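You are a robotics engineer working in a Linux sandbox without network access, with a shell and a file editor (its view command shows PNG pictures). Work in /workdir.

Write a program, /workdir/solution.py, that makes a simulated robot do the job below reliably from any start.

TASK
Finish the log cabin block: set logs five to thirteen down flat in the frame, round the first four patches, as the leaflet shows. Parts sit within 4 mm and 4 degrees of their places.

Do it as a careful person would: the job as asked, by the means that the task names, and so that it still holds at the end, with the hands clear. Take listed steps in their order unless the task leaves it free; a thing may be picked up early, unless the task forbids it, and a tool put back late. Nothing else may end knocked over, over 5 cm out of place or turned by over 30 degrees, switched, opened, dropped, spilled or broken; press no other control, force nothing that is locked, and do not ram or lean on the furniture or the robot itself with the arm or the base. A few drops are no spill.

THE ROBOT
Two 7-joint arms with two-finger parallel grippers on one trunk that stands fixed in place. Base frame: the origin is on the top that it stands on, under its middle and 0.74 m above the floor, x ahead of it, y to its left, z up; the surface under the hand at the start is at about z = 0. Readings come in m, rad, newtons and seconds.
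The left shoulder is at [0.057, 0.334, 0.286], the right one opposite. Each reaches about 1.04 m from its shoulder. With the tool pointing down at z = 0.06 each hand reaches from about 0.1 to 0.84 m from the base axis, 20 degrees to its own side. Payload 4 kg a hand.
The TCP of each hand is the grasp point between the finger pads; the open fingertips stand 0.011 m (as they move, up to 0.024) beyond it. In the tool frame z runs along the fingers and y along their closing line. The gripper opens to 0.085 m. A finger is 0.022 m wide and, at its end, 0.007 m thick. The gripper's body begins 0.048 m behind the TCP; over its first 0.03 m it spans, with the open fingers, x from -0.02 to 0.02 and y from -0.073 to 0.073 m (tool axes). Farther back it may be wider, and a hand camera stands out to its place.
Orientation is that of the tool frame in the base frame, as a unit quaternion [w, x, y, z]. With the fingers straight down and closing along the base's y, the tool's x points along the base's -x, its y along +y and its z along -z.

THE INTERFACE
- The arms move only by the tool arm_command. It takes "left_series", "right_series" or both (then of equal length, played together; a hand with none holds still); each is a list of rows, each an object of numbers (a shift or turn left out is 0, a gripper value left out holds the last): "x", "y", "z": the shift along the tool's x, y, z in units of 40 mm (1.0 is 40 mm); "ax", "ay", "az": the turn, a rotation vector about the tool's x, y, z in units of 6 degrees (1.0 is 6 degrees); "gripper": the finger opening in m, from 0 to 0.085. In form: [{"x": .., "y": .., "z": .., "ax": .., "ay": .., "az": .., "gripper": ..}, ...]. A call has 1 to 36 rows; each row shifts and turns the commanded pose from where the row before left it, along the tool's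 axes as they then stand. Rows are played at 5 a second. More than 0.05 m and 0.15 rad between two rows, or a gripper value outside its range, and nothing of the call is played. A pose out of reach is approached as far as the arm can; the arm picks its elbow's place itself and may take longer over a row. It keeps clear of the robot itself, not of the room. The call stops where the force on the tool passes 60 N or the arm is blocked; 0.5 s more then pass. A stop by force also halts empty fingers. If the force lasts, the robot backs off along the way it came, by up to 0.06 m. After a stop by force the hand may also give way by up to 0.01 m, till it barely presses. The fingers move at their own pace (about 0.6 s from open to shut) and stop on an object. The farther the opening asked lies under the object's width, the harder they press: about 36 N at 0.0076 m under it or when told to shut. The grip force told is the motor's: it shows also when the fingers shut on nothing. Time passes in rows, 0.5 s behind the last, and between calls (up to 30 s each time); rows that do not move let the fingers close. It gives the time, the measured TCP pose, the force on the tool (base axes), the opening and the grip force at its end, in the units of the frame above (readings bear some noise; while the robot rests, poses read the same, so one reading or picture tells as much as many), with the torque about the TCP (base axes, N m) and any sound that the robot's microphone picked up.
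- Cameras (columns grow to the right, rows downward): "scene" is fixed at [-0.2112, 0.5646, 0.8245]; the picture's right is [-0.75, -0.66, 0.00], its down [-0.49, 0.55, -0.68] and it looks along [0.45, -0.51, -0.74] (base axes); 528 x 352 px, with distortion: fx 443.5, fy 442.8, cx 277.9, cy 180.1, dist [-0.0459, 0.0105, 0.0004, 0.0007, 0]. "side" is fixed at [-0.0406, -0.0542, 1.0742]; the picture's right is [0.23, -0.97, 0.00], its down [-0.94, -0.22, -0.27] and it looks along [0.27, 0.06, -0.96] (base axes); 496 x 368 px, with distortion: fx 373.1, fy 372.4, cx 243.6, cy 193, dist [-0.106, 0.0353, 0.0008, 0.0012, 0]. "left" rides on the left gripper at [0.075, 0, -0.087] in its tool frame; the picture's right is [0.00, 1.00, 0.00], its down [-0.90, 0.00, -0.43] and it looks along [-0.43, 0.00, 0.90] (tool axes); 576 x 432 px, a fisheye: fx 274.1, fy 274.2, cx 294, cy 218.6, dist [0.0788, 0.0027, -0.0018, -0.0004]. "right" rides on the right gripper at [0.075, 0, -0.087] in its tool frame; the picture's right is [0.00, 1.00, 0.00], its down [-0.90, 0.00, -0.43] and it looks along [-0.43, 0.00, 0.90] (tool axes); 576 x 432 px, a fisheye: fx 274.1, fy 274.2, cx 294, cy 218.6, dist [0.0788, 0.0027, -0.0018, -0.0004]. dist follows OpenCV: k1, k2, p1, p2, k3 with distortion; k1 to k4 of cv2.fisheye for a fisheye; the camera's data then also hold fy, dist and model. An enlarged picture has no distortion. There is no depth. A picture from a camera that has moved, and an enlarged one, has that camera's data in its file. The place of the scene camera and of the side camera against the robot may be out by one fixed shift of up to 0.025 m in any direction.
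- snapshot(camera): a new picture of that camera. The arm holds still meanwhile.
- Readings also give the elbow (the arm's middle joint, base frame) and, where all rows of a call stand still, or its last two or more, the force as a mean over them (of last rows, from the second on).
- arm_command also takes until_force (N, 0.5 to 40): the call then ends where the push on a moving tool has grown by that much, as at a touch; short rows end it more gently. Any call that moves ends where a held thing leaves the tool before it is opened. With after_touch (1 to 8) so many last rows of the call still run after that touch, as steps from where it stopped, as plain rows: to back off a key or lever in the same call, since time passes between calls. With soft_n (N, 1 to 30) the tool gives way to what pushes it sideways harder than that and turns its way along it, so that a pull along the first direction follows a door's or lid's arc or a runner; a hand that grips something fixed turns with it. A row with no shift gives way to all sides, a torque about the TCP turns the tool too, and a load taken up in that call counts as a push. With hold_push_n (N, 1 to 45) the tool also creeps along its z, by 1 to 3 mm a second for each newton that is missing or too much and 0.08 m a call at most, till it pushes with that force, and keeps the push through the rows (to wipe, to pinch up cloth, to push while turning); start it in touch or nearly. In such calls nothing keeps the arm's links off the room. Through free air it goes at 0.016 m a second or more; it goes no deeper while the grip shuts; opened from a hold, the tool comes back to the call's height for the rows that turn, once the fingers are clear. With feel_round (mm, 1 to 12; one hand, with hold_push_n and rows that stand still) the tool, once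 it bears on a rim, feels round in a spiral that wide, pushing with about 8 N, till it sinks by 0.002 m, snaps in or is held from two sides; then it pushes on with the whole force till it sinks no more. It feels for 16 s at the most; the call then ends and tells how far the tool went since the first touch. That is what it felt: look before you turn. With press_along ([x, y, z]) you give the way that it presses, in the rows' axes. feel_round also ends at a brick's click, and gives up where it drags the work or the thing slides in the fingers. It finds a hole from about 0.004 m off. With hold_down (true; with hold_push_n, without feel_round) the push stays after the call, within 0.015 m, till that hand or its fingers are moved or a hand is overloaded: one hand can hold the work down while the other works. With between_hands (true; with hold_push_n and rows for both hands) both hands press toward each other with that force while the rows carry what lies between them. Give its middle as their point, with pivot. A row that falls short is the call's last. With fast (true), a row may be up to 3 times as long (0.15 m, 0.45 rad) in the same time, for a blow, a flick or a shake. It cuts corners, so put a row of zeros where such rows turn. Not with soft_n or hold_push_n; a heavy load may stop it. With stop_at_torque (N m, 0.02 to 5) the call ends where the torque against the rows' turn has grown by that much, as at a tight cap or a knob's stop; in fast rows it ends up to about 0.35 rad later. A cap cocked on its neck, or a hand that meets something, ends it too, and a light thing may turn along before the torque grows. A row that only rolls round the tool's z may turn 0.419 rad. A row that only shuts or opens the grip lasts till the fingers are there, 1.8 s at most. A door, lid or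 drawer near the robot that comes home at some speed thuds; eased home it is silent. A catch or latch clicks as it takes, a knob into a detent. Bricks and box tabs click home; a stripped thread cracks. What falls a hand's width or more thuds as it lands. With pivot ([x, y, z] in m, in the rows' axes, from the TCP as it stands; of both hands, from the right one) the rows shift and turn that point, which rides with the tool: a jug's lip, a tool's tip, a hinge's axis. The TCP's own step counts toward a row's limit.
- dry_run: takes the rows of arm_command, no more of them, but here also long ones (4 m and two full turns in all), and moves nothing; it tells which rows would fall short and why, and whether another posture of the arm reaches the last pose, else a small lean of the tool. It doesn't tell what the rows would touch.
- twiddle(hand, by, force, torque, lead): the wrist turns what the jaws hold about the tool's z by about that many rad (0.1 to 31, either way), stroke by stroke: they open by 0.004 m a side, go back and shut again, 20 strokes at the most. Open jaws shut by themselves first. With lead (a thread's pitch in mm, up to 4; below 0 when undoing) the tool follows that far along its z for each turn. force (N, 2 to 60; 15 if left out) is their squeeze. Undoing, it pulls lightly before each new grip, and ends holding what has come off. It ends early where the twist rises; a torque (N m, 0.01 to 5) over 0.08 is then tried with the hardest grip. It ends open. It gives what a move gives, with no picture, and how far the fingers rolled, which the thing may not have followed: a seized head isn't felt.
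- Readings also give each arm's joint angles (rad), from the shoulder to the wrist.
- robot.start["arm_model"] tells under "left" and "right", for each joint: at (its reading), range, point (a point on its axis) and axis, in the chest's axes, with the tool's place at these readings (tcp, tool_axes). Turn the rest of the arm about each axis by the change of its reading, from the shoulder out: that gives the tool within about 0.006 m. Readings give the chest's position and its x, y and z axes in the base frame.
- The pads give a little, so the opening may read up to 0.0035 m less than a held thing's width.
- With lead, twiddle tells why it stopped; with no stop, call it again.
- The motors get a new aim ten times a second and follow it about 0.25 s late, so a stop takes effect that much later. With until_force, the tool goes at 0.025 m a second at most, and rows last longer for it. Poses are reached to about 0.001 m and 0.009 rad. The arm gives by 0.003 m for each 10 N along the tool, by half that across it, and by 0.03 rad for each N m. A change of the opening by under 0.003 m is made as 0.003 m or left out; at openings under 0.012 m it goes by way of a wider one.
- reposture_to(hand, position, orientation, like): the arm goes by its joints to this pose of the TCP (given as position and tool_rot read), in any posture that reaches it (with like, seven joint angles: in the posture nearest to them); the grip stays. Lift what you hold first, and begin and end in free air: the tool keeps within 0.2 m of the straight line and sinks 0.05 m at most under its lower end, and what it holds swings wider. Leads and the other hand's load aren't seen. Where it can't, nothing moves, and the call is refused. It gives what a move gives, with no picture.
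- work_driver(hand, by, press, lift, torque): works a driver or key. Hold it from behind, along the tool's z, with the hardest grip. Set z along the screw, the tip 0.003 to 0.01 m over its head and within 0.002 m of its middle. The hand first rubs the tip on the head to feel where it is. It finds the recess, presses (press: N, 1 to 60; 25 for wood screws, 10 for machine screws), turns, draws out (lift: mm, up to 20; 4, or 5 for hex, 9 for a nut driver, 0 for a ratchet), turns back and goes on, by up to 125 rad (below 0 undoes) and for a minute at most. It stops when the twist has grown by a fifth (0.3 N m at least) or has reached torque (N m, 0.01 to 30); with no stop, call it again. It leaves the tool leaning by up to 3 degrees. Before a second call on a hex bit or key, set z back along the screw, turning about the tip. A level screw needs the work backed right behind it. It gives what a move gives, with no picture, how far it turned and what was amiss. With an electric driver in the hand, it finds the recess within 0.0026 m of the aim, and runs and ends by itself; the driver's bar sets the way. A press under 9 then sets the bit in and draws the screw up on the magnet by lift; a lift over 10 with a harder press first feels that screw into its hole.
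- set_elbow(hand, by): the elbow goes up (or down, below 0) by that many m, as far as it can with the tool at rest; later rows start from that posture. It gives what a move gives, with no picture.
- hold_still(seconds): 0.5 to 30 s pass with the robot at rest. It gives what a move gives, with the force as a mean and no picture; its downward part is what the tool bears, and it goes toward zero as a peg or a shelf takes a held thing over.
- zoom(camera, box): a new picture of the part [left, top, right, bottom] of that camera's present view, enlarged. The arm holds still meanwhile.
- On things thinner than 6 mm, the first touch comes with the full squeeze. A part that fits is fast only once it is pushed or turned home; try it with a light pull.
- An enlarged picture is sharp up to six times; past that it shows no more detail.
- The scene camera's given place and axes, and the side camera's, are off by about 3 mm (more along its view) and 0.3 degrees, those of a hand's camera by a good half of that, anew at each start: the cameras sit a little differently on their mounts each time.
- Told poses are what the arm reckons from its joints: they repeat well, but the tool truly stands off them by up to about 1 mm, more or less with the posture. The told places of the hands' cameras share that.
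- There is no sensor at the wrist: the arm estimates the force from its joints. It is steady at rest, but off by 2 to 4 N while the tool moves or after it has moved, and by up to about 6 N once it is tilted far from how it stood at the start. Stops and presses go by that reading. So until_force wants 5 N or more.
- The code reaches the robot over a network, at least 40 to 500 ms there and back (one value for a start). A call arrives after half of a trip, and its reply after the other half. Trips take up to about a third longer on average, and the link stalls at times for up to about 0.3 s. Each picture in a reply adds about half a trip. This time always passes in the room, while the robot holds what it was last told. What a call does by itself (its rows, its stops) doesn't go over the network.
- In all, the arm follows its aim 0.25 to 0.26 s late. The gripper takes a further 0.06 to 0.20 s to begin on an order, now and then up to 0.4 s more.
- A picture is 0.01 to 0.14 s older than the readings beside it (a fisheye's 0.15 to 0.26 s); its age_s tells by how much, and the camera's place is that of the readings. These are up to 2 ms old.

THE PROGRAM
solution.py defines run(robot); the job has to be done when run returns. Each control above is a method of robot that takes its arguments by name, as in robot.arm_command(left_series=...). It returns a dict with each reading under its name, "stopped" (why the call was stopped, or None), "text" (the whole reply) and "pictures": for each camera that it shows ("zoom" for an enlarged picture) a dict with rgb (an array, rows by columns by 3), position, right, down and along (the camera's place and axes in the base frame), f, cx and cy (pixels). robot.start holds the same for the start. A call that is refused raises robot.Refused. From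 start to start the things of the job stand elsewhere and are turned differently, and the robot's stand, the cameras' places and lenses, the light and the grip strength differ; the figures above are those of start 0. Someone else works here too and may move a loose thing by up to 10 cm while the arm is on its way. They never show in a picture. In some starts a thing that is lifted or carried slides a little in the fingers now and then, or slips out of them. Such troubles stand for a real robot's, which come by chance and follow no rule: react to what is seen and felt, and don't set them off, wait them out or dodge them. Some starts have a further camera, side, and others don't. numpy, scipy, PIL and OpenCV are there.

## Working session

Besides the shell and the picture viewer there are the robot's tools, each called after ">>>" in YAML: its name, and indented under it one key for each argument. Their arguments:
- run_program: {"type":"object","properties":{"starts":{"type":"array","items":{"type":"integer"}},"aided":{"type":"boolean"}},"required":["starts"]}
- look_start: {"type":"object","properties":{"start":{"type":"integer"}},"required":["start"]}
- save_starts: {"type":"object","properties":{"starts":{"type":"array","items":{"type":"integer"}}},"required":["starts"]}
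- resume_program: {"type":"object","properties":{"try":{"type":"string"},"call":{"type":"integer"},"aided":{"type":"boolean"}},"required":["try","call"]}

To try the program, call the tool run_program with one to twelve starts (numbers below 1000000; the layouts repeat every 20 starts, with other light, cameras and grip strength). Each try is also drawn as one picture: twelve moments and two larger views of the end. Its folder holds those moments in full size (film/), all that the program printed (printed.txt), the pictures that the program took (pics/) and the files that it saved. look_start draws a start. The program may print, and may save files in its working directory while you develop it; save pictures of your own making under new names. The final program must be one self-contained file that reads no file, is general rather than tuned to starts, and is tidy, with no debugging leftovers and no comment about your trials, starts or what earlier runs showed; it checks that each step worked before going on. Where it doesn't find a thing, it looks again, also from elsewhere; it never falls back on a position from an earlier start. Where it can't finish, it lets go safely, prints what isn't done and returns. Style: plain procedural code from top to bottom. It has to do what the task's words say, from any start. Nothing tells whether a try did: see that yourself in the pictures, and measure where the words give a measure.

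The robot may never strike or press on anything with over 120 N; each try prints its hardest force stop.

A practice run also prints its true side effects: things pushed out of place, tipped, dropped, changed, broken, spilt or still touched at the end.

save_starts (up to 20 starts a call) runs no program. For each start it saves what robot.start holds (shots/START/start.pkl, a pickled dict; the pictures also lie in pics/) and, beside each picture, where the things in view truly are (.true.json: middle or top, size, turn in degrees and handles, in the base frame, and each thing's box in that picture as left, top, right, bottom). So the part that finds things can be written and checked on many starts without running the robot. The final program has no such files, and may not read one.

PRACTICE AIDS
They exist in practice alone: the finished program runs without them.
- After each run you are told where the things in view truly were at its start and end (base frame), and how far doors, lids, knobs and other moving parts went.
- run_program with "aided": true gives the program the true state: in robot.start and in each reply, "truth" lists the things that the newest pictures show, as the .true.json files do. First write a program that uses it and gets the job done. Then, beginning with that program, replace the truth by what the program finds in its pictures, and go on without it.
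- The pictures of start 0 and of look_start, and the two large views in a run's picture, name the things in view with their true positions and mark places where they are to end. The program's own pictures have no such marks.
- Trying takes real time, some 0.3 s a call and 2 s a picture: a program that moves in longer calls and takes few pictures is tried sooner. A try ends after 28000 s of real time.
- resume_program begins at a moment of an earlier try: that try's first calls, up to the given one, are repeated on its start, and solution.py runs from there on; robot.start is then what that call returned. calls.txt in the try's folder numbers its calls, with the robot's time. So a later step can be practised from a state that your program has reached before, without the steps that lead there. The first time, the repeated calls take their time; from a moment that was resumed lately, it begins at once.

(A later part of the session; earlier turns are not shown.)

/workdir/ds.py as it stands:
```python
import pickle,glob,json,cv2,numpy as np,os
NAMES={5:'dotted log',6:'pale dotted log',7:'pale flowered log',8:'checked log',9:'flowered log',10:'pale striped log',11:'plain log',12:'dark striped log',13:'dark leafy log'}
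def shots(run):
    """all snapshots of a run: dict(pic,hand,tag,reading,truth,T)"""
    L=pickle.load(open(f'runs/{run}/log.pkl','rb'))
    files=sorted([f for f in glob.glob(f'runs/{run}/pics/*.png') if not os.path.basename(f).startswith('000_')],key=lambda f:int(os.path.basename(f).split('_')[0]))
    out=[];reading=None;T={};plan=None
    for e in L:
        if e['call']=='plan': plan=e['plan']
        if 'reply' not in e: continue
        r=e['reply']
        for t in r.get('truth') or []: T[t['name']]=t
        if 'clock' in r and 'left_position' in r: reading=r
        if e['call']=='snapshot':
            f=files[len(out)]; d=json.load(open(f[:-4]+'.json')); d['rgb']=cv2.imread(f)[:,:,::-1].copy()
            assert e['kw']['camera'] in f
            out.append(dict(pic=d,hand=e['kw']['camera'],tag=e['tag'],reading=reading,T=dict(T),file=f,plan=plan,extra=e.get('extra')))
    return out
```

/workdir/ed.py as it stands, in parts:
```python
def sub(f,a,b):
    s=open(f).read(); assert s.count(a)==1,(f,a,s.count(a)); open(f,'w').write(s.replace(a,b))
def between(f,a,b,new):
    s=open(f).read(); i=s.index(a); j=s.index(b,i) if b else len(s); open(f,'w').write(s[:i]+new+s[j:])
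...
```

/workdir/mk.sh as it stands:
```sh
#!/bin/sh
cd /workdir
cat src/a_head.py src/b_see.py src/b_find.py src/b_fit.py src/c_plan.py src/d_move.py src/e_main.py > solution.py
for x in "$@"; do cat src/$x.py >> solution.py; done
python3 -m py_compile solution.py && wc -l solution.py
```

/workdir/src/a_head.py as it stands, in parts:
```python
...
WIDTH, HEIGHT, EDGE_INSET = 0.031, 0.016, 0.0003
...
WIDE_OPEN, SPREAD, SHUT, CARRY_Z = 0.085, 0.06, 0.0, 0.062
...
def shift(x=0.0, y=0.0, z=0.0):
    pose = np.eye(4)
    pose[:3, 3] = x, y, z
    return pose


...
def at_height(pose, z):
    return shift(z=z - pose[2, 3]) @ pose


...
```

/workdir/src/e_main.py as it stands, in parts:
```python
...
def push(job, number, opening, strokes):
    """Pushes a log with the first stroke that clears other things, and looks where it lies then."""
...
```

```bash
cd /workdir && cat src/e_main.py
```

```text
# ---------------------------------------------------------------- taking stock

def by_frame(job, log):
    return abs((inv(job["frame"]) @ log)[:2, 3]).max() < RIM_OUTER + WIDTH


def note_frame(job, rough):
    """Takes a rough pose of the frame only if it shows that the frame has been moved."""
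    if job["frame"] is None or mismatch(job["frame"], rough, np.array([RIM_OUTER, RIM_OUTER, 0])) > 0.012:
        job["frame"] = rough


def take_stock(job, views):
    """Finds the frame, the leaflet, the trays and the loose logs; tells whether the first two were seen."""
    score, frame = find_frame(views, np.eye(4) if job["frame"] is None else job["frame"])
    leaflet = find_leaflet(views)
    if score < 0.5 or leaflet is None:
        return False
    note_frame(job, frame)
    inside = {number: log for number, log in job["logs"].items() if by_frame(job, log) and log[2, 3] > FLOOR_Z}
    job.update(leaflet=leaflet, walls=find_walls(views), trays=find_trays(views), logs=inside)
    matches = [(*find_log(job, views, number), number) for number in LOGS if number not in known_logs(job, None)]
    for score, pose, number in sorted(matches, key=lambda match: -match[0]):
        taken = any(box_distance(pose[:3, 3], other, half_size(n)) < 0.005 for n, other in job["logs"].items())
        if score > (0.8 if len(views) == 2 else 0.55) and not taken:
            job["logs"][number] = flat_fit(job, views, number, pose, other_boxes(job, number))
            job["homes"].setdefault(number, job["logs"][number])
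    return True


def survey(job, number):
    """Looks over the table from above, and from more places until a log is found."""
    for hand in SIDES:
        park(job, hand)
    views = [look(job, hand) for hand in SIDES]
    lookouts = [(0.25, 0.12, 0.36, 0), (0.44, 0.3, 0.42, 0.5)]
    while not (take_stock(job, views) and number in job["logs"]) and lookouts:
        x, y, z, yaw = lookouts.pop(0)
        for hand, side in SIDES.items():
            if reposture(job, hand, hand_down(x, side * y, z, side * yaw)):
                views.append(look(job, hand))
            park(job, hand)
    if job["frame"] is None:
        raise Trouble("the frame or the leaflet was not found")


def calibrate(job, hand):
    """Measures how a hand's camera sits on its mount, from views of the frame from three sides."""
    for _ in range(3):
        views = []
        for quarter in (-1, 0, 1):
            column = [hand_down(*job["frame"][:2, 3], z, SIDES[hand] * quarter * np.pi / 2) for z in (0.19, 0.25, 0.32)]
            clear = [tool for tool in column if path_clearance(job, hand, [tool]) > 0.01]
            if clear and go_to(job, hand, clear[0]):
                views.append(look(job, hand))
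        if len(views) > 1:
            frame, mount, share = fit_frame(views, job["frame"], [], mount_spread=0.002)
            if share > 0.8:
                job["mount"][hand] = job["mount"][hand] @ mount
                job["frame"] = with_pink_patch_toward_y(views[0], at_height(levelled(frame), 0), mount)
                return
        survey(job, min(LOGS))
    raise Trouble(f"the {hand} camera did not get a steady view of the frame")


def track_frame(job, views, boxes):
    """Measures the frame in close views from one hand; tells whether it was seen well."""
    fits = [fit_frame(views, start, cloth_boxes({**job, "frame": start}, None) + boxes)
            for start in (job["frame"], find_frame(views, job["frame"])[1])]
    frame, _, share = max(fits, key=lambda fit: fit[2])
    if share > 0.45:
        job["frame"] = at_height(levelled(frame), 0)
    return share > 0.45


def check_block(job, views):
    """Counts the outermost laid logs as loose again where views show them out of their places."""
    for number in sorted(job["laid"])[-4:]:
        place = place_of(job["frame"], number)
        log = flat_fit(job, views, number, place)
        if mismatch(log, place, half_size(number)) > 0.0045 and log_is_there(job, views, number, log):
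            print(f"log {number} was pushed out of its place")
            job["laid"].remove(number)
            job["logs"][number] = log


def inspect(job, hand, number, guess, close=False):
    """Measures a log under the raised hand from two sides. Where it is not seen, its pose is forgotten.

    It is sought widely round the guess, unless it is expected close to it and is found there.
    """
    middle, across, views = job["aim"][hand], levelled(guess)[:3, 1], []
    set_opening(job, hand, WIDE_OPEN)
    for side in (-1, 1):
        tools = [shift(*side * step * across) @ middle for step in (0.045, 0.03, 0.015)]
        move(job, hand, [next((tool for tool in tools if path_clearance(job, hand, [tool]) > 0.005), middle)])
        views.append(look(job, hand))
    job["logs"].pop(number, None)
    frame_seen = by_frame(job, guess) and track_frame(job, views, [(guess, half_size(number))])
    for reaches in [[0.006]] * close + [[0.03, 0.006]]:
        pose = guess
        for reach in reaches:
            pose = resting_pose(job, views, number, pose, reach)
        if log_is_there(job, views, number, pose):
            job["logs"][number] = pose
            break
    if frame_seen and number in job["logs"]:
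        check_block(job, views)


def stroke_tool(point, opening, facing=0.0, pitch=0.0):
    """The tool pose that has the fingertips on both sides of a level pose, along its y, and just as low."""
    above = hand_down(0, 0, FINGER_WIDTH / 2 * abs(np.sin(pitch)), facing)
    return point @ above @ turn(y=pitch) @ shift(z=-fingertip(opening))


def reach_over(job, number, opening, strokes):
    """Brings a hand over the start of the first stroke that one can make; gives the hand and the tool's path.

    A stroke is a list of level poses for the fingertips.
    """
    for stroke in strokes:
        choices = []
        for hand, facing, degrees in itertools.product(SIDES, (0, np.pi), range(-30, 41, 10)):
            path = [stroke_tool(point, opening, facing, np.radians(degrees)) for point in stroke]
            room = path_clearance(job, hand, [shift(z=0.09) @ path[0], *path, shift(z=0.09) @ path[-1]])
            if room > 0.002:
                at_hand = job["aim"][hand][2, 3] < 0.3
                choices.append((0.0004 * abs(degrees) - min(room, 0.02) - 0.001 * at_hand, hand, path))
        for _, hand, path in sorted(choices, key=lambda choice: choice[0])[:2]:
            if go_to(job, hand, shift(z=0.09) @ path[0]):
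                set_opening(job, hand, opening)
                return hand, path
    raise Trouble(f"no hand can get at log {number}")


def seek(job, number):
    """Finds a log from above, or else from close over each side of the frame, where a pale one hardly shows."""
    survey(job, number)
    for quarter in range(4):
        if number not in job["logs"]:
            side = place_of(job["frame"], 6 + (number + quarter - 6) % 4)
            inspect(job, reach_over(job, number, WIDE_OPEN, [[carried(side)]])[0], number, side)
    if number not in job["logs"]:
        raise Trouble(f"log {number} was not found")


# ---------------------------------------------------------------- taking a log

def in_place(job, number, tolerance):
    log, place = job["logs"].get(number), place_of(job["frame"], number)
    return log is not None and mismatch(same_way(log, place), place, half_size(number)) < tolerance


def leans(log):
    return abs(log[2, 2]) < 0.9995


def steep(log):
    return abs(log[2, 1]) > 0.37


def goal_of(job, number, aside):
    return job["homes"][number] if aside else place_of(job["frame"], number)


def approach(job, number, aside):
    """Brings a hand over a log and measures it, until the plan suits how it lies. None if no hand can take it."""
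    for _ in range(4):
        expected = job["logs"][number]
        plan = None if steep(expected) else plan_transfer(job, number, goal_of(job, number, aside))
        if plan is None:
            return None
        hand, tool = plan["hand"], expected @ plan["grip"]
        if not go_to(job, hand, shift(z=0.09) @ tool):
            job["barred"].append((hand, tool))
            raise Trouble(f"the hand did not get over log {number}")
        set_opening(job, hand, plan["opening"])
        plain = not leans(expected) and not by_frame(job, expected)
        if plain:
            views = [look(job, hand)]
            job["logs"][number] = log = resting_pose(job, views, number, expected, 0.008)
            plain = not leans(log) and log_is_there(job, views, number, log)
        if not plain:
            inspect(job, hand, number, expected, close=True)
            if number not in job["logs"]:
                raise Trouble(f"log {number} is not where it was")
            job["logs"][number] = log = same_way(job["logs"][number], expected)
        change = mismatch(expected, log, half_size(number))
        room = finger_room(job, number, log @ plan["grip"], plan["opening"])
        if change < 0.004 and room > plan["fingers"] - 0.001 or change < 0.015 and room > 0.002:
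            return {**plan, "fingers": room}
    raise Trouble(f"log {number} did not lie still")


def grasp(job, number, plan):
    """Looks once more from close by, then takes the log and lifts it."""
    hand, log = plan["hand"], job["logs"][number]
    move(job, hand, [shift(z=0.09) @ log @ plan["grip"]])
    set_opening(job, hand, plan["opening"])
    move(job, hand, [shift(z=0.025) @ log @ plan["grip"]])
    view = look(job, hand)
    spread = np.array([0.002, 0.002, 0, 0, 0, 0.02])
    again = fit_log([view], [outline_fields(job, view, number)], number, log, spread)[1]
    if mismatch(log, again, half_size(number)) > 0.004 or not log_is_there(job, [view], number, again):
        raise Trouble(f"log {number} was moved")
    tool = again @ plan["grip"]
    move(job, hand, [tool @ shift(z=-0.018), tool], step=0.005, until_force=8)
    if norm(measured_tool(job, hand)[:3, 3] - tool[:3, 3]) > 0.0025:
        job["barred"].append((hand, tool))
        raise Trouble(f"the fingers met something beside log {number}")
    set_opening(job, hand, WIDTH - 0.011)
    if not holds(job, hand):
        job["barred"].append((hand, tool))
        raise Trouble(f"the fingers did not close on log {number}")
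    del job["logs"][number]
    if not move(job, hand, [shift(z=0.015) @ tool, carried(again) @ plan["grip"]], step=0.012) or not holds(job, hand):
        raise Trouble(f"log {number} did not come up")


def grip_seen(job, view, number, grip):
    """The grip as a view shows it, if the log sits clearly otherwise in the fingers than thought."""
    tool, fields = job["aim"][view["hand"]], [outline_fields(job, view, number)]
    thought = tool @ inv(grip)
    score, seen = fit_log([view], fields, number, thought, np.array([0.002, 0, 0.002, 0, 0.03, 0]))
    before = outline_scores(view, fields[0], log_edges(number), thought[None])[0]
    return inv(seen) @ tool if score > before + 500 else grip


# ---------------------------------------------------------------- setting a log down

def carry(job, number, plan, goal):
    """Carries the held log to above a goal."""
    hand = plan["hand"]
    over = carried(goal) @ plan["end_for_end"] @ plan["grip"]
    path, room = carry_path(job, hand, number, plan["grip"], job["aim"][hand], over)
    if room <= 0:
        raise Trouble(f"there is no clear way for log {number}")
    for part in (path[1:7], path[7:]):
        if not move(job, hand, part) or not holds(job, hand):
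            raise Trouble(f"log {number} did not get to its place")
        if abs(job["reading"][hand + "_joint angles"][2]) > 0.35:
            job["reading"] = job["robot"].set_elbow(hand=hand, by=0.2)


def line_up(job, number, plan):
    """Brings the held log over its place and looks, until the frame is seen well and stands still."""
    hand, lift = plan["hand"], 0.0
    carry(job, number, plan, place_of(job["frame"], number))
    for _ in range(8):
        view, before = look(job, hand), place_of(job["frame"], number)
        if not holds(job, hand):
            raise Trouble(f"log {number} slipped out")
        plan["grip"] = grip_seen(job, view, number, plan["grip"])
        held = job["aim"][hand] @ inv(plan["grip"]), half_size(number) + 0.002
        if not track_frame(job, [view], [held]):
            lift = min(lift + 0.03, 0.09)
            if not move(job, hand, [shift(z=CARRY_Z + lift - held[0][2, 3]) @ job["aim"][hand]]):
                break
            score, rough = find_frame([view, look(job, other_hand(hand))], job["frame"])
            if score > 0.35:
                note_frame(job, rough)
        elif mismatch(before, place_of(job["frame"], number), half_size(number)) < 0.0025:
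            return
        if mismatch(before, place_of(job["frame"], number), half_size(number)) > 0.012:
            carry(job, number, plan, place_of(job["frame"], number))
    raise Trouble(f"log {number} could not be lined up with its place")


def set_in(job, number, plan):
    """Lowers the log till the fingertips are just above the block, moves it up to the block and lets it sink in."""
    hand, place = plan["hand"], place_of(job["frame"], number)
    tool = place @ plan["end_for_end"] @ plan["grip"]
    tool = shift(z=TOP_Z + 0.001 - finger_points(tool, WIDTH)[:, 2].min()) @ tool
    outward = place[:3, 1]
    if not move(job, hand, [shift(*0.005 * outward + [0, 0, 0.012]) @ tool], step=0.012, until_force=12):
        raise Trouble(f"log {number} did not get down to its place")
    move(job, hand, [shift(*0.005 * outward) @ tool, shift(*-0.0002 * outward) @ tool], step=0.003, until_force=8)
    set_opening(job, hand, WIDTH + 0.003)
    set_opening(job, hand, WIDTH + 0.012)


def let_go(job, hand):
    """Sets down what the hand still holds, opens it, and raises it."""
    if holds(job, hand):
        move(job, hand, [at_height(job["aim"][hand], 0.025)], step=0.005, until_force=8)
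        set_opening(job, hand, WIDTH + 0.01)
    if job["aim"][hand][2, 3] < 0.13:
        move(job, hand, [at_height(job["aim"][hand], 0.145)])


def transfer(job, number, plan, aside):
    """Takes a log, sets it in its place or back where it came from, and looks where it has come to lie."""
    hand, went_in = plan["hand"], False
    try:
        grasp(job, number, plan)
        if aside:
            carry(job, number, plan, job["homes"][number])
        else:
            plan["grip"] = grip_seen(job, look(job, hand), number, plan["grip"])
            line_up(job, number, plan)
            set_in(job, number, plan)
            went_in = True
    except Trouble as trouble:
        print(trouble)
    guess = job["logs"].get(number, job["aim"][hand] @ inv(plan["grip"]))
    let_go(job, hand)
    inspect(job, hand, number, guess, close=went_in)


# ---------------------------------------------------------------- freeing a log that the fingers cannot take

def way_is_free(job, number, goal):
    """Whether a log can slide from where it lies to a goal, seen from above."""
    log, half, boxes = job["logs"][number], half_size(number), other_boxes(job, number)
    start = at_height(levelled(log), transform(log, CORNERS * half)[:, 2].min() + HEIGHT / 2)
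    way, outline = inv(start) @ same_way(goal, start), box_edges(half - [0, 0, 0.002], 0.005)[0]
    poses = [start @ flat_pose(*part * way[:2, 3], 0, part * yaw_of(way)) for part in np.linspace(0, 1, 9)]
    gaps = [min(box_distance(transform(pose, outline), *box).min() for box in boxes) for pose in poses]
    return gaps[-1] > -0.0005 and min(gaps) > min(gaps[0], 0) - 0.002


def slide_home(job, number):
    """Slides a log over the frame's floor to its place, under the fingertips, and looks where it lies then."""
    log = job["logs"][number]
    place = same_way(place_of(job["frame"], number), log)
    top = transform(log, CORNERS * [SPREAD / 2, WIDTH / 2, HEIGHT / 2])[:, 2].max()
    way = (place - log)[:2, 3]
    overshoot = shift(*0.0018 * way / max(norm(way), 0.002))
    stroke = [at_height(levelled(pose), top) @ turn(z=np.pi / 2) for pose in (log, overshoot @ place)]
    hand, (start, end) = reach_over(job, number, SPREAD, [stroke])
    move(job, hand, [shift(z=0.005) @ start], step=0.015, until_force=12)
    move(job, hand, [shift(z=-0.012) @ start], step=0.002, until_force=5)
    if job["reading"]["stopped"]:
        end = at_height(end, job["aim"][hand][2, 3])
        move(job, hand, [job["aim"][hand], end, end, end], step=0.002, hold_push_n=7, press_along=list(-end[2, :3]))
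    let_go(job, hand)
    inspect(job, hand, number, place)


def push(job, number, opening, strokes):
    """Pushes a log with the first stroke that clears other things, and looks where it lies then."""
    level, clear = levelled(job["logs"][number]), []
    for stroke in strokes:
        raised = [[shift(z=z) @ point for point in stroke] for z in np.arange(0, 0.0111, 0.001)]
        clear += [points for points in raised
                  if min(finger_room(job, number, stroke_tool(point, opening), opening) for point in points) > 0.001][:1]
    hand, path = reach_over(job, number, opening, clear)
    move(job, hand, [shift(z=0.02) @ path[0]], step=0.015, until_force=12)
    move(job, hand, path, step=0.004, until_force=10)
    guess = shift(*0.7 * (job["aim"][hand] - path[0])[:2, 3]) @ level
    let_go(job, hand)
    inspect(job, hand, number, guess)


def push_free(job, number, aside):
    """Pushes a log by one end, sideways or along, to where a hand can take it."""
    log, half, choices = job["logs"][number], half_size(number)[0], []
    ways = (0.015, 0.028), (0.015, -0.028), (0.03, 0), (0.06, 0), (0.1, 0), (0.14, 0)
    for (along, across), facing in itertools.product(ways, (0, np.pi)):
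        start = levelled(log @ turn(z=facing))
        goal = start @ flat_pose(along, across / 2, 0, -across / (2 * half))
        if way_is_free(job, number, goal):
            plan = plan_transfer({**job, "logs": {**job["logs"], number: goal}}, number, goal_of(job, number, aside))
            end = levelled(log @ turn(z=facing) @ shift(-half, 0, 0.004 - HEIGHT / 2))
            stroke = [end @ shift(-0.021), end @ shift(-0.009), end @ shift(along - 0.009, across)]
            choices.append((plan is None or plan["fingers"] < 0.001, stroke))
    push(job, number, SHUT, [stroke for _, stroke in sorted(choices, key=lambda choice: choice[0])])


def topple(job, number):
    """Pushes a steep log off what it leans on, or one on its side over toward more room."""
    log, half, boxes = job["logs"][number], half_size(number), other_boxes(job, number)
    level = levelled(log)
    corners = transform(inv(level) @ log, CORNERS * half)

    def room_toward(side):
        beside = transform(level, [[x, side * y, 0] for x in np.linspace(-half[0], half[0], 9) for y in (0.02, 0.035)])
        return np.min([box_distance(beside, *box) for box in boxes], axis=0).clip(0, HEIGHT).sum()

    if log[2, 2] > 0.45:
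        sides, z = [np.sign(level[:3, 1] @ log[:3, 2])], corners[:, 2].min() + HEIGHT + 0.001
    else:
        sides, z = sorted((-1, 1), key=room_toward, reverse=True), 0.008
    first = SPREAD / 2 - corners[:, 1].max() - 0.005
    push(job, number, SPREAD, [[level @ shift(0, side * y, z) for y in (first, first + 0.028)] for side in sides])


# ---------------------------------------------------------------- the job

def work_on(job, number, aside, tolerance):
    """Has one go at bringing a log into its place, or aside, and counts it as laid once it is seen there."""
    if number not in job["logs"]:
        seek(job, number)
    plan, place = approach(job, number, aside), place_of(job["frame"], number)
    if steep(job["logs"][number]):
        topple(job, number)
    elif in_place(job, number, tolerance):
        pass
    elif plan and plan["fingers"] > 0.0005 and len(job["barred"]) < 2:
        transfer(job, number, plan, aside)
    else:
        job["barred"] = []
        if not aside and in_place(job, number, 0.06) and way_is_free(job, number, place):
            slide_home(job, number)
        else:
            push_free(job, number, aside)
    if in_place(job, number, tolerance):
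        del job["logs"][number]
        job["laid"].append(number)


def lay(job, number):
    """Works until a log and all before it are seen in their places.

    Earlier logs that got out of place come first; if the log lies on top of the block, it is set aside for that.
    """
    job["logs"].pop(number, None)
    job["barred"] = []
    for go in range(1, 25):
        first, log = min(set(LOGS) - set(job["laid"])), job["logs"].get(number)
        aside = first < number and log is not None and log[2, 3] > TOP_Z and not steep(log) and number in job["homes"]
        try:
            work_on(job, number if aside else first, aside, tolerance=min(0.003 + go / 8000, 0.004))
        except Trouble as trouble:
            print(trouble)
        if all(earlier in job["laid"] for earlier in LOGS if earlier <= number):
            return
        if go % 8 == 0:
            for earlier in sorted(job["laid"])[-4:]:
                job["laid"].remove(earlier)
                job["logs"][earlier] = place_of(job["frame"], earlier)
    raise Trouble(f"log {number} did not get into its place")


def run(robot):
    job = dict(robot=robot, reading=robot.start, table={}, mount={hand: np.eye(4) for hand in SIDES},
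               frame=None, leaflet=None, logs={}, homes={}, laid=[], barred=[])
    job["aim"] = {hand: measured_tool(job, hand) for hand in SIDES}
    try:
        survey(job, min(LOGS))
        for hand in SIDES:
            calibrate(job, hand)
        for number in LOGS:
            lay(job, number)
        for hand in SIDES:
            park(job, hand)
    except (Trouble, robot.Refused) as trouble:
        print(f"Stopped: {trouble}. Not laid: logs {[number for number in LOGS if number not in job['laid']]}.")
        for hand in SIDES:
            let_go(job, hand)
```

```bash
cd /workdir && cat src/x_log.py src/x_drop.py src/x_res.py src/x_job.py | cut -c1-220; cat mkjob.py; cat ev3.py; cat fin.py; cat t33.py; cat t34.py; ls runs
```

```text
import pickle, time, traceback, sys, copy
NAMES={5:'dotted log',6:'pale dotted log',7:'pale flowered log',8:'checked log',9:'flowered log',10:'pale striped log',11:'plain log',12:'dark striped log',13:'dark leafy log'}
G={}
class Rec:
    def __init__(s,robot): s.r=robot; s.start=robot.start; s.Refused=robot.Refused; s.log=[]; s.T={}; s.note(robot.start)
    def note(s,r):
        for t in r.get('truth') or []: s.T[t['name']]=t
    def __getattr__(s,name):
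        def f(**kw):
            fr=sys._getframe(1); st=[]; n=None; job=None
            while fr and fr.f_code.co_name!='run':
                st.append(fr.f_code.co_name); n=n or fr.f_locals.get('number'); job=job or fr.f_locals.get('job'); fr=fr.f_back
            tag=f"{n} "+'<'.join(x for x in st if x not in('look','move','work_on','lay','<listcomp>','set_opening','reposture','wrapped'))
            if time.time()-G['t0']>G.get('limit',3000): raise RuntimeError('harness time limit')
            try: r=getattr(s.r,name)(**kw)
            except s.r.Refused as ex:
                s.log.append(dict(call=name,tag=tag,kw=kw,refused=str(ex))); raise
            s.note(r); e=dict(call=name,tag=tag,kw=kw,reply={k:v for k,v in r.items() if k!='pictures'})
            if name=='snapshot' and job: e['extra']=copy.deepcopy({k:v for k,v in job.items() if k!='robot'})
            s.log.append(e); return r
        return f
def spy(name):
    fn=globals()[name]
    def wrapped(*a,**k):
        r=fn(*a,**k)
        G['R'].log.append(dict(call='spy',tag=name,args=copy.deepcopy([x for x in a if isinstance(x,(int,float,str,np.ndarray))]),result=copy.deepcopy(r))); return r
    globals()[name]=wrapped
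for _n in('resting_pose','log_is_there','plan_transfer','grip_seen','fit_frame','find_log','find_frame','in_place'): spy(_n)
_run=run
def run(robot):
    G['R']=R=Rec(robot); G['t0']=t0=time.time()
    try: _run(R)
    except RuntimeError as ex: print(ex)
    except Exception: traceback.print_exc()
    pickle.dump(R.log,open('log.pkl','wb')); print('real',round(time.time()-t0))


# test harness: the first carry of each log ends in a drop somewhere in or near the frame
_line_up=line_up; DONE=set()
def line_up(job, number, plan):
    if number in DONE: return _line_up(job, number, plan)
    DONE.add(number); R=job['robot']; hand=plan['hand']
    rng=np.random.default_rng([SEED,number,int(abs(R.start['left_position'][1])*1e4),int(abs(R.start['right_joint angles'][0])*1e3)])
    place=place_of(job['frame'],number); kind=rng.choice(KINDS); u=lambda a:rng.uniform(-a,a)
    if kind=='none': return _line_up(job, number, plan)
    def held(): return job['aim'][hand]@inv(plan['grip'])
    def bring(log):
        t=log@plan['grip']
        if path_clearance(job,hand,[t])>0.005: return move(job,hand,[t],until_force=10)
    if kind.startswith('tray'):
        bring(held()@flat_pose(u(.015),u(.02),0,u(.15)))
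    else:
        for _ in range(30):
            if kind=='near': goal=place@flat_pose(u(.008),u(.008),0,u(.06))
            if kind=='lean': goal=place@flat_pose(u(.02),-0.008+u(.005),0,u(.05))
            if kind=='mid': goal=place@flat_pose(u(.03),u(.03),0,u(.3))
            if kind=='far': goal=place@flat_pose(u(.08),u(.1),0,u(.8))
            if kind=='side': goal=place@flat_pose(u(.03),u(.025)+.01,0,u(.15))
            if carry_path(job,hand,number,plan['grip'],job['aim'][hand],carried(goal)@plan['end_for_end']@plan['grip'])[1]>0.01: break
        carry(job,number,plan,goal)
    level=held()
    if kind.endswith('side'):
        s=rng.choice([-1,1]); any(bring(shift(z=0.028)@level@turn(x=k*s*a)) for a in(1.4,1.25,1.1,0.9) for k in(1,-1))
    set_opening(job,hand,0.085); move(job,hand,[job['aim'][hand]@shift(z=-0.03)]); move(job,hand,[shift(z=0.03)@job['aim'][hand]]); set_opening(job,hand,0.02)
    bring(shift(u(.025),u(.025),0.03)@level@turn(z=u(.15))) or bring(shift(z=0.03)@level)
    raise Trouble(f'D{number}{kind}')
SEED=3; KINDS=['lean','mid','side','side','side','trayside','trayside']; G['limit']=4200


def _run(robot):
    job=JOB0; job['robot']=robot; job['reading']=robot.start; job['aim']={h:measured_tool(job,h) for h in SIDES}; job.setdefault('homes',{}); job['logs']={}
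    try:
        for n in [k for k in LOGS if k not in job['laid']][:COUNT]: lay(job,n)
    except Trouble as t: print('END',t)
COUNT=1; G['limit']=900


import base64
JOB0=pickle.loads(base64.b64decode(b'gASVlBEAAAAAAAB9lCiMB3JlYWRpbmeUTowFdGFibGWUfZQojARsZWZ0lIwWbnVtcHkuX2NvcmUubXVsdGlhcnJheZSMDF9yZWNvbnN0cnVjdJSTlIwFbnVtcHmUjAduZGFycmF5lJOUSwCFlEMBYpSHlFKUKEsBSwOFlGgIjAVkdHlwZZSTlIw
import sys,pickle,base64
run,call=sys.argv[1],int(sys.argv[2]); i=0; job=None
for e in pickle.load(open(f'runs/{run}/log.pkl','rb')):
    if e['call']=='spy': continue
    i+=1
    if i>call: break
    job=e.get('extra') or job
job['reading']=None
open('src/x_job.py','w').write(f"\n\nimport base64\nJOB0=pickle.loads(base64.b64decode({base64.b64encode(pickle.dumps(job))!r}))\n")
"""one line per inspect: true pose in place axes, and the fit's error; plus actions in between"""
import sys,glob,pickle,numpy as np,os
exec(open('src/a_head.py').read())
from ds import NAMES
np.set_printoptions(precision=0,suppress=True,linewidth=170)
def tp(t): return flat_pose(*t['centre'],np.radians(t['yaw']))
lim=int(os.environ.get('LIM',5)); only=[int(a) for a in sys.argv[2:]]
for run in sorted(glob.glob(f'runs/{sys.argv[1]}*')):
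    if not os.path.exists(run+'/log.pkl'): continue
    L=pickle.load(open(run+'/log.pkl','rb')); T={}; tag=''; i=0; pic=0; acts=[]; lines={}
    for e in L:
        r=e.get('reply')
        if e['call']!='spy':
            i+=1; tag=e['tag']; pic+=e['call']=='snapshot'
            for k,s in(('survey','Sv'),('grasp','G'),('set_in','In'),('set_aside','As'),('slide','Sl'),('topple','To'),('push_free','Pu'),('seek','Sk')):
                if k in tag and 'inspect' not in tag and s not in acts: acts.append(s)
        if r:
            for t in r.get('truth') or []: T[t['name']]=t
            if r.get('stopped') and 'left the tool' in r['stopped']: acts.append('SLIP')
            elif r.get('stopped') and 'slide' not in tag: acts.append('stop')
        if e['call']=='spy' and e['tag']=='log_is_there' and 'grasp' not in tag:
            n=e['args'][0]; x=e['args'][1] if e['result'] else None; t=T[NAMES[n]]; P=place_of(at_height(tp(T['block frame']),0),n); D=inv(P)@same_way(tp(t),P); tl=min(t['tilt'],180-t['tilt'])
            if x is None: f='NONE'
            else:
                E=inv(tp(t))@levelled(x); ft=np.degrees(np.arccos(min(1,abs(x[2,2])))); d=norm(E[:3,3])*1e3; y=abs(np.degrees(wrap(yaw_of(E),np.pi)))
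                f='' if d<2 and y<1.5 and abs(ft-tl)<4 else f'FIT{d:.0f}/{y:.0f}/t{ft:.0f}'
            if 'inspect' in tag or f:
                if acts or f: lines.setdefault(n,[]).append(f"{'+'.join(acts)}>[{i}p{pic-1}]{D[0,3]*1e3:.0f},{D[1,3]*1e3:.0f},{D[2,3]*1e3:.0f} y{np.degrees(yaw_of(D)):.0f}"+(f" T{tl}" if tl else '')+(' '+f if f else ''))
                acts=[]
    print(run[5:])
    for n,l in lines.items():
        if not only or n in only: print(' ',n,' | '.join(l[:lim]),'...' if len(l)>lim else '')
"""final errors from the last truth of logged runs"""
from off import *
import glob
for run in sorted(glob.glob(f'runs/{sys.argv[1]}*')):
    T={}
    for e in pickle.load(open(run+'/log.pkl','rb')):
        for t in (e.get('reply') or {}).get('truth') or []: T[t['name']]=t
    F=at_height(tp(T['block frame']),0); o=[]
    for n in LOGS:
        t=T[NAMES[n]]; P=place_of(F,n); D=inv(P)@same_way(tp(t),P); o.append(f"{n}:{norm(D[:3,3])*1e3:.1f}"+(f"T{t['tilt']}" if t['tilt'] else ''))
    print(run[5:],*o)
from off import *
run,a,b,n=sys.argv[1],*map(int,sys.argv[2:5]); i=0; T={}
for e in pickle.load(open(f'runs/{run}/log.pkl','rb')):
    if e['call']=='spy':
        if a<=i<=b and e['tag']=='plan_transfer' and e['result']: r=e['result']; print('   plan',r['hand'],'grip',r['grip'][:3,3]*1e3,'pitch',round(np.degrees(np.arccos(-r['grip'][2,2]))),r['opening'],round(r['fingers'],4))
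        if a<=i<=b and e['tag']=='grip_seen': print('   seen',e['result'][:3,3]*1e3)
        continue
    i+=1; r=e.get('reply') or {}
    for t in r.get('truth') or []: T[t['name']]=t
    if a<=i<=b and r:
        P=place_of(at_height(tp(T['block frame']),0),n); t=T[NAMES[n]]; D=inv(P)@same_way(tp(t),P)
        if e['call']=='snapshot': print(i,'   true',D[:3,3]*1e3,round(np.degrees(yaw_of(D))),t['tilt'])
        elif e['call']=='arm_command':
            h='left' if 'left_series' in e['kw'] else 'right'
            print(i,e['tag'][:28],len(e['kw'][h+'_series']),transform(inv(P),r[h+'_position'])*1e3,'F',P[:3,:3].T@r[h+'_force'],r[h+'_width'],(r['stopped'] or '')[:60])
from off import *
run=sys.argv[1]; S=ds.shots(run); ims=[]
for k in map(int,sys.argv[2:]):
    s=S[k]; T=s['T']; F=at_height(tp(T['block frame']),0); o=[]
    for n in LOGS:
        t=T[NAMES[n]]; P=place_of(F,n); D=inv(P)@same_way(tp(t),P)
        if norm(D[:2,3])<0.12: o.append(f"{n}:{D[0,3]*1e3:.0f},{D[1,3]*1e3:.0f},{D[2,3]*1e3:.0f} y{np.degrees(yaw_of(D)):.0f} T{t['tilt']}")
    print(k,s['tag'][:30],' | '.join(o)); ims.append(s['pic']['rgb'])
show(ims,2)
002_start1
003_start0
004_start0
005_start0
006_start0
007_start12
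008_start22
008_start23
008_start26
008_start29
008_start32
008_start35
009_start40
009_start41
010_start40
010_start41
010_start43
010_start44
010_start46
010_start47
011_start40
011_start43
012_start43
013_start42
013_start45
013_start48
013_start49
013_start51
013_start53
014_start54
014_start57
015_start58
015_start61
016_start61
```

```bash
cd /workdir && cat ed.py && python3 - <<'E'
from ed import *
sub(M,"press_along=list(-end[2, :3]))","press_along=down)")
sub(M,"        end = at_height(end, job[\"aim\"][hand][2, 3])\n","        end, down = at_height(end, job[\"aim\"][hand][2, 3]), (-end[2, :3]).tolist()\n")
sub(M,"ways = (0.015, 0.028), (0.015, -0.028), (0.03, 0), (0.06, 0), (0.1, 0), (0.14, 0)","ways = (0.03, 0), (0.03, 0.02), (0.03, -0.02), (0.06, 0), (0.1, 0), (0.14, 0)")
E
python3 t33.py 013_start42 100 135 5; python3 ev3.py 009_start41 | cut -c1-600
```

```text
def sub(f,a,b):
    s=open(f).read(); assert s.count(a)==1,(f,a,s.count(a)); open(f,'w').write(s.replace(a,b))
def between(f,a,b,new):
    s=open(f).read(); i=s.index(a); j=s.index(b,i) if b else len(s); open(f,'w').write(s[:i]+new+s[j:])
A,B,Fi,F,C,D,M=[f'src/{x}.py' for x in('a_head','b_see','b_find','b_fit','c_plan','d_move','e_main')]
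100    true [-4.75 -2.49  7.  ] 0 37
101 5 grasp<transfer 3 [ -6.83   5.07 122.4 ] F [-1.73 -0.38 -1.1 ] 0.0847 
102 5 grasp<transfer 1 [ -6.11   5.32 121.9 ] F [-1.63 -0.39 -0.8 ] 0.0429 
103 5 grasp<transfer 3 [-6.4   5.44 56.6 ] F [-1.19 -1.32 -1.1 ] 0.0429 
105    true [-4.75 -2.49  7.  ] 0 37
106 5 grasp<transfer 7 [-4.91  5.24 31.5 ] F [-1.51 -1.5  -0.6 ] 0.0429 
107 5 grasp<transfer 1 [-4.81  5.33 31.6 ] F [-1.38 -1.11 -0.4 ] 0.0304 
108 5 grasp<transfer 5 [-4.98 -0.07 53.8 ] F [-1.71 -0.08  0.2 ] 0.0198 stopped in row 4 (left hand): the held thing left the tool; 
109 5 let_go<transfer 3 [ -4.9   -0.37 118.9 ] F [-1.62 -1.69 -1.5 ] 0.0198 
110 5 inspect<transfer 1 [ -5.    -0.27 118.6 ] F [-1.6  -1.39 -1.2 ] 0.0851 
111 5 inspect<transfer 2 [ -5.19 -44.56 119.1 ] F [-1.06  0.68 -0.3 ] 0.0851 
113    true [-4.68 -1.49  8.  ] 0 90
114 5 inspect<transfer 4 [ -4.55  44.81 119.5 ] F [-1.55 -0.59 -0.4 ] 0.0851 
116    true [-4.68 -1.49  8.  ] 0 90
117 5 rise<park<survey 5 [ -3.22  43.72 274.2 ] F [-1.39  0.2   0.1 ] 0.0851 
119 5 park<survey 1 [ -42.5  -355.92  473.7 ] F [-0.33 -0.48 -0.9 ] 0.0851 
121    true [-4.68 -1.49  8.  ] 0 90
123    true [-4.68 -1.49  8.  ] 0 90
125 5 go_to<approach 5 [ -5.83  -2.11 111.4 ] F [ 0.16  2.29 -0.7 ] 0.0851 
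126 5 approach 1 [ -5.61  -1.93 111.8 ] F [-0.14  2.32 -0.1 ] 0.0429 
127 5 inspect<approach 1 [ -5.51  -1.94 111.8 ] F [-0.14  2.32 -0.2 ] 0.0851 
128 5 inspect<approach 2 [ -5.52 -47.85 111.9 ] F [-1.83  1.03 -0.5 ] 0.0847 
130    true [-4.68 -1.49  8.  ] 0 90
131 5 inspect<approach 4 [ -5.24  43.56 111.5 ] F [-0.5   0.03 -0.1 ] 0.0851 
133    true [-4.68 -1.49  8.  ] 0 90
134 5 rise<park<survey 5 [ -4.95  43.44 274.3 ] F [ 0.23 -1.02 -0.9 ] 0.0847 
009_start41
```

```bash
cd /workdir && python3 mkjob.py 013_start42 116 && sed -i 's/^COUNT=.*/COUNT=1; G["limit"]=900/' src/x_res.py && ./mk.sh x_log x_job x_res; ls runs/009_start41 runs/013_start42 | head -30; sed -n 110,120p runs/013_start42/calls.txt | cut -c1-150; nproc
```

```text
1427 solution.py
runs/009_start41:
calls.txt
film
film.png
log.pkl
pics
printed.txt
solution.py

runs/013_start42:
calls.txt
film
film.png
log.pkl
pics
printed.txt
solution.py
110 246.1 s arm_command
111 247.1 s arm_command
112 248.2 s hold_still
113 248.2 s snapshot
114 249.7 s arm_command
115 250.8 s hold_still
116 250.8 s snapshot
117 258.3 s arm_command
118 261.5 s reposture_to
119 262.2 s arm_command
120 263.3 s hold_still
2
```

>>> resume_program:
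  try: "013_start42"
  call: 116
  aided: true

```text
start 42: the program ran to its end; ended at 385 s after 65 calls; force stops 0; side effects: none; picture: runs/017_start42/film.png
truly, at the start (base frame, m): block frame middle [0.32, -0.023, 0.017], turned -86.0 degrees; pale flowered log middle [0.082, 0.142, 0.008], turned -126.0 degrees; dark striped log middle [0.275, 0.244, 0.016], turned 88.0 degrees; dotted log middle [0.349, 0.266, 0.016], turned -89.0 degrees; pale striped log middle [0.603, 0.308, 0.008], turned 111.0 degrees; checked log middle [0.413, 0.226, 0.016], turned 75.0 degrees; flowered log middle [0.233, -0.369, 0.016], turned -71.0 degrees; pale dotted log middle [0.3, -0.331, 0.016], turned -89.0 degrees; dark leafy log middle [0.362, -0.337, 0.016], turned -88.0 degrees; plain log middle [0.424, -0.327, 0.016], turned -90.0 degrees; teal log tray middle [0.331, -0.334, 0.006], turned -88.0 degrees; log cabin leaflet middle [0.629, -0.03, 0.133], turned -90.0 degrees; blue log tray middle [0.349, 0.27, 0.006], turned -90.0 degrees
truly, at the end (base frame, m): block frame middle [0.32, -0.023, 0.017], turned -86.0 degrees; pale flowered log middle [0.082, 0.142, 0.008], turned -126.0 degrees; dark striped log middle [0.275, 0.244, 0.016], turned 88.0 degrees; dotted log middle [0.322, -0.057, 0.026], turned -175.0 degrees; pale striped log middle [0.603, 0.308, 0.008], turned 111.0 degrees; checked log middle [0.413, 0.226, 0.016], turned 75.0 degrees; flowered log middle [0.233, -0.369, 0.016], turned -71.0 degrees; pale dotted log middle [0.3, -0.331, 0.016], turned -89.0 degrees; dark leafy log middle [0.362, -0.337, 0.016], turned -88.0 degrees; plain log middle [0.424, -0.327, 0.016], turned -90.0 degrees; log cabin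 leaflet middle [0.629, -0.03, 0.133], turned -90.0 degrees; blue log tray middle [0.349, 0.27, 0.006], turned -90.0 degrees; teal log tray middle [0.331, -0.334, 0.006], turned -88.0 degrees
real 183
```

```bash
cd /workdir && python3 ev3.py 017 | cut -c1-900; python3 fin.py 017; python3 t33.py 017_start42 1 70 5 | grep -v "inspect\|park" | head -50; cat runs/009_start41/printed.txt | head -20; grep -c . runs/009_start41/calls.txt
```

```text
017_start42
  5 Sv+Sk>[17p3]-5,-1,8 y-0 T90 | To>[29p5]-4,19,8 y-0 T90 | To>[41p7]-4,52,0 y-0 | Sl>[65p11]0,-1,0 y1 
017_start42 5:0.9T180 6:307.1 7:239.9 8:230.4 9:294.3 10:509.7 11:420.7 12:282.8 13:218.9
5    true [-4.68 -1.49  8.  ] 0 90
7    true [-4.68 -1.49  8.  ] 0 90
   plan right grip [-0.    0.   18.58] pitch 0 0.043 0.003
9 5 go_to<approach<_run 5 [ -4.49 -11.63 123.6 ] F [ 0.67 -0.45 -1.  ] 0.0851 
10 5 approach<_run 1 [ -4.78 -11.51 124.7 ] F [ 1.73 -1.02 -0.1 ] 0.0429 
14    true [-4.68 -1.49  8.  ] 0 90
17    true [-4.68 -1.49  8.  ] 0 90
18 5 go_to<reach_over<push<topp 4 [ -4.33  15.02 124.2 ] F [ 0.17 -1.82 -2.2 ] 0.0847 
19 5 reach_over<push<topple<_ru 1 [ -4.24  14.82 124.2 ] F [-0.1 -1.4 -2.5] 0.06 
20 5 push<topple<_run 5 [-4.46 14.53 54.4 ] F [-0.38  0.33 -0.5 ] 0.06 
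21 5 push<topple<_run 14 [-4.71 42.52 34.5 ] F [-0.82 -0.24 -2.3 ] 0.06 
22 5 let_go<push<topple<_run 4 [ -3.98  42.97 119.4 ] F [-1.11  1.28 -1.4 ] 0.06 
26    true [-4.28 18.53  8.  ] 0 90
29    true [-4.28 18.53  8.  ] 0 90
30 5 go_to<reach_over<push<topp 3 [ -3.41  35.31 125.4 ] F [-1.89  0.23 -0.5 ] 0.0847 
31 5 reach_over<push<topple<_ru 1 [ -3.42  35.21 125.5 ] F [-1.38  0.4  -0.1 ] 0.06 
32 5 push<topple<_run 5 [-3.42 35.21 55.  ] F [-0.22  1.22  0.  ] 0.06 
33 5 push<topple<_run 14 [-3.17 63.16 34.8 ] F [-0.45 -0.67 -1.4 ] 0.06 
34 5 let_go<push<topple<_run 4 [ -3.34  63.57 120.3 ] F [ 0.83  0.34 -1.  ] 0.06 
38    true [-3.98 51.59  0.  ] 0 180
41    true [-3.98 51.59  0.  ] 0 180
   plan right grip [-0.    0.   18.58] pitch 0 0.043 0.0004
42 5 go_to<approach<_run 3 [ -3.62  50.96 109.1 ] F [-1.77  0.42 -0.8 ] 0.0847 
43 5 approach<_run 1 [ -3.62  50.96 109.  ] F [-1.67  0.42 -0.8 ] 0.0433 
47    true [-3.98 51.59  0.  ] 0 180
50    true [-3.98 51.59  0.  ] 0 180
51 5 rise<go_to<reach_over<slid 5 [ -3.64   6.25 274.9 ] F [ 0.79  2.75 -1.3 ] 0.0851 
53 5 go_to<reach_over<slide_hom 5 [ -3.51  51.05 117.1 ] F [-0.84  0.96  0.  ] 0.0851 
54 5 reach_over<slide_home<_run 1 [ -3.49  51.35 117.2 ] F [-0.68  0.25  0.2 ] 0.0604 
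55 5 slide_home<_run 6 [-3.48 51.55 31.2 ] F [-2.01 -0.06  0.1 ] 0.0604 
56 5 slide_home<_run 9 [-4.04 50.69 26.7 ] F [-0.15  0.71  0.3 ] 0.0604 stopped in row 6 (right hand): the force on the tool changed
57 5 slide_home<_run 30 [ 1.07 -0.89 26.3 ] F [-0.87  3.37  6.1 ] 0.0608 
58 5 let_go<slide_home<_run 4 [  2.07  -2.47 116.  ] F [-1.1   1.48  0.2 ] 0.0604 
62    true [ 0.38 -0.84  0.  ] 1 180
65    true [ 0.38 -0.84  0.  ] 1 180
6 carry stopped stopped in row 20 (right hand): the held thing left the tool
6 no plan None
6 no plan None
6 no plan None
8 carry stopped stopped in row 20 (left hand): the held thing left the tool;
8 no grip None
8 no grip None
8 no grip None
11 lift stopped stopped in row 5 (right hand): the held thing left the tool;
real 852 clock 630.0
367
```

```bash
cd /workdir && ls runs/017_start42/pics | head -30; python3 - <<'E'
import cv2,glob,numpy as np
f=sorted(glob.glob('runs/017_start42/pics/*.png'))
print(len(f))
ims=[cv2.imread(x) for x in (f[-1],f[-5])]
g=sorted(glob.glob('runs/013_start42/pics/*.png'))
cv2.imwrite('v/a.png',np.hstack(ims))
E
```

```text
136_left.json
136_left.png
141_left.json
141_left.png
143_right.json
143_right.png
151_right.json
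151_right.png
154_right.json
154_right.png
164_right.json
164_right.png
167_right.json
167_right.png
177_right.json
177_right.png
180_right.json
180_right.png
187_right.json
187_right.png
190_right.json
190_right.png
204_right.json
204_right.png
207_right.json
207_right.png
13
```

View /workdir/v/a.png

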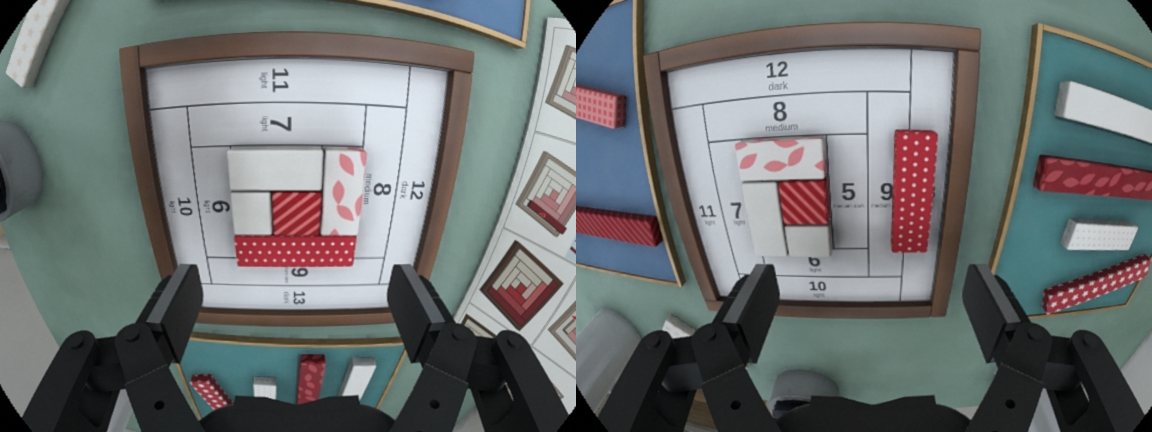

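```bash
cd /workdir && python3 - <<'E'
from ed import *
between(M,"    if log[2, 2] > 0.45:","# ---------------------------------------------------------------- the job",'''    if log[2, 2] > 0.45:
        sides, z, climb = [np.sign(level[:3, 1] @ log[:3, 2])], corners[:, 2].min() + HEIGHT + 0.001, 0
    else:
        sides, z, climb = sorted((-1, 1), key=room_toward, reverse=True), 0.003, 0.016
    first = SPREAD / 2 - corners[:, 1].max() - 0.005
    push(job, number, SPREAD, [[level @ shift(0, side * first, z), level @ shift(0, side * (first + 0.028), z + climb)]
                               for side in sides])


''')
E
./mk.sh x_log x_job x_res
```

```text
1428 solution.py
```

>>> resume_program:
  try: "013_start42"
  call: 116
  aided: true

```text
start 42: the program ran to its end; ended at 356 s after 64 calls; force stops 0; side effects: none; picture: runs/018_start42/film.png
truly, at the start (base frame, m): block frame middle [0.32, -0.023, 0.017], turned -86.0 degrees; pale flowered log middle [0.082, 0.142, 0.008], turned -126.0 degrees; dark striped log middle [0.275, 0.244, 0.016], turned 88.0 degrees; dotted log middle [0.349, 0.266, 0.016], turned -89.0 degrees; pale striped log middle [0.603, 0.308, 0.008], turned 111.0 degrees; checked log middle [0.413, 0.226, 0.016], turned 75.0 degrees; flowered log middle [0.233, -0.369, 0.016], turned -71.0 degrees; pale dotted log middle [0.3, -0.331, 0.016], turned -89.0 degrees; dark leafy log middle [0.362, -0.337, 0.016], turned -88.0 degrees; plain log middle [0.424, -0.327, 0.016], turned -90.0 degrees; teal log tray middle [0.331, -0.334, 0.006], turned -88.0 degrees; log cabin leaflet middle [0.629, -0.03, 0.133], turned -90.0 degrees; blue log tray middle [0.349, 0.27, 0.006], turned -90.0 degrees
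truly, at the end (base frame, m): block frame middle [0.32, -0.023, 0.017], turned -86.0 degrees; pale flowered log middle [0.082, 0.142, 0.008], turned -126.0 degrees; dark striped log middle [0.275, 0.244, 0.016], turned 88.0 degrees; dotted log middle [0.322, -0.058, 0.026], turned -176.0 degrees; pale striped log middle [0.603, 0.308, 0.008], turned 111.0 degrees; checked log middle [0.413, 0.226, 0.016], turned 75.0 degrees; flowered log middle [0.233, -0.369, 0.016], turned -71.0 degrees; pale dotted log middle [0.3, -0.331, 0.016], turned -89.0 degrees; dark leafy log middle [0.362, -0.337, 0.016], turned -88.0 degrees; plain log middle [0.424, -0.327, 0.016], turned -90.0 degrees; log cabin leaflet middle [0.629, -0.03, 0.133], turned -90.0 degrees; blue log tray middle [0.349, 0.27, 0.006], turned -90.0 degrees; teal log tray middle [0.331, -0.334, 0.006], turned -88.0 degrees
real 124
```

```bash
cd /workdir && python3 ev3.py 018 | cut -c1-900; python3 fin.py 018
```

```text
018_start42
  5 Sv+Sk>[17p3]-5,-1,8 y-0 T90 | To>[29p5]-5,22,0 y-0 | G+In>[64p12]0,0,0 y-0 
018_start42 5:0.5T180 6:307.1 7:239.9 8:230.4 9:294.3 10:509.7 11:420.7 12:282.8 13:218.9
```

```bash
cd /workdir && sed -i "s/G.get('limit',3000)/G.get('limit',5000)/" src/x_log.py && ./mk.sh x_log
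```

```text
1416 solution.py
```

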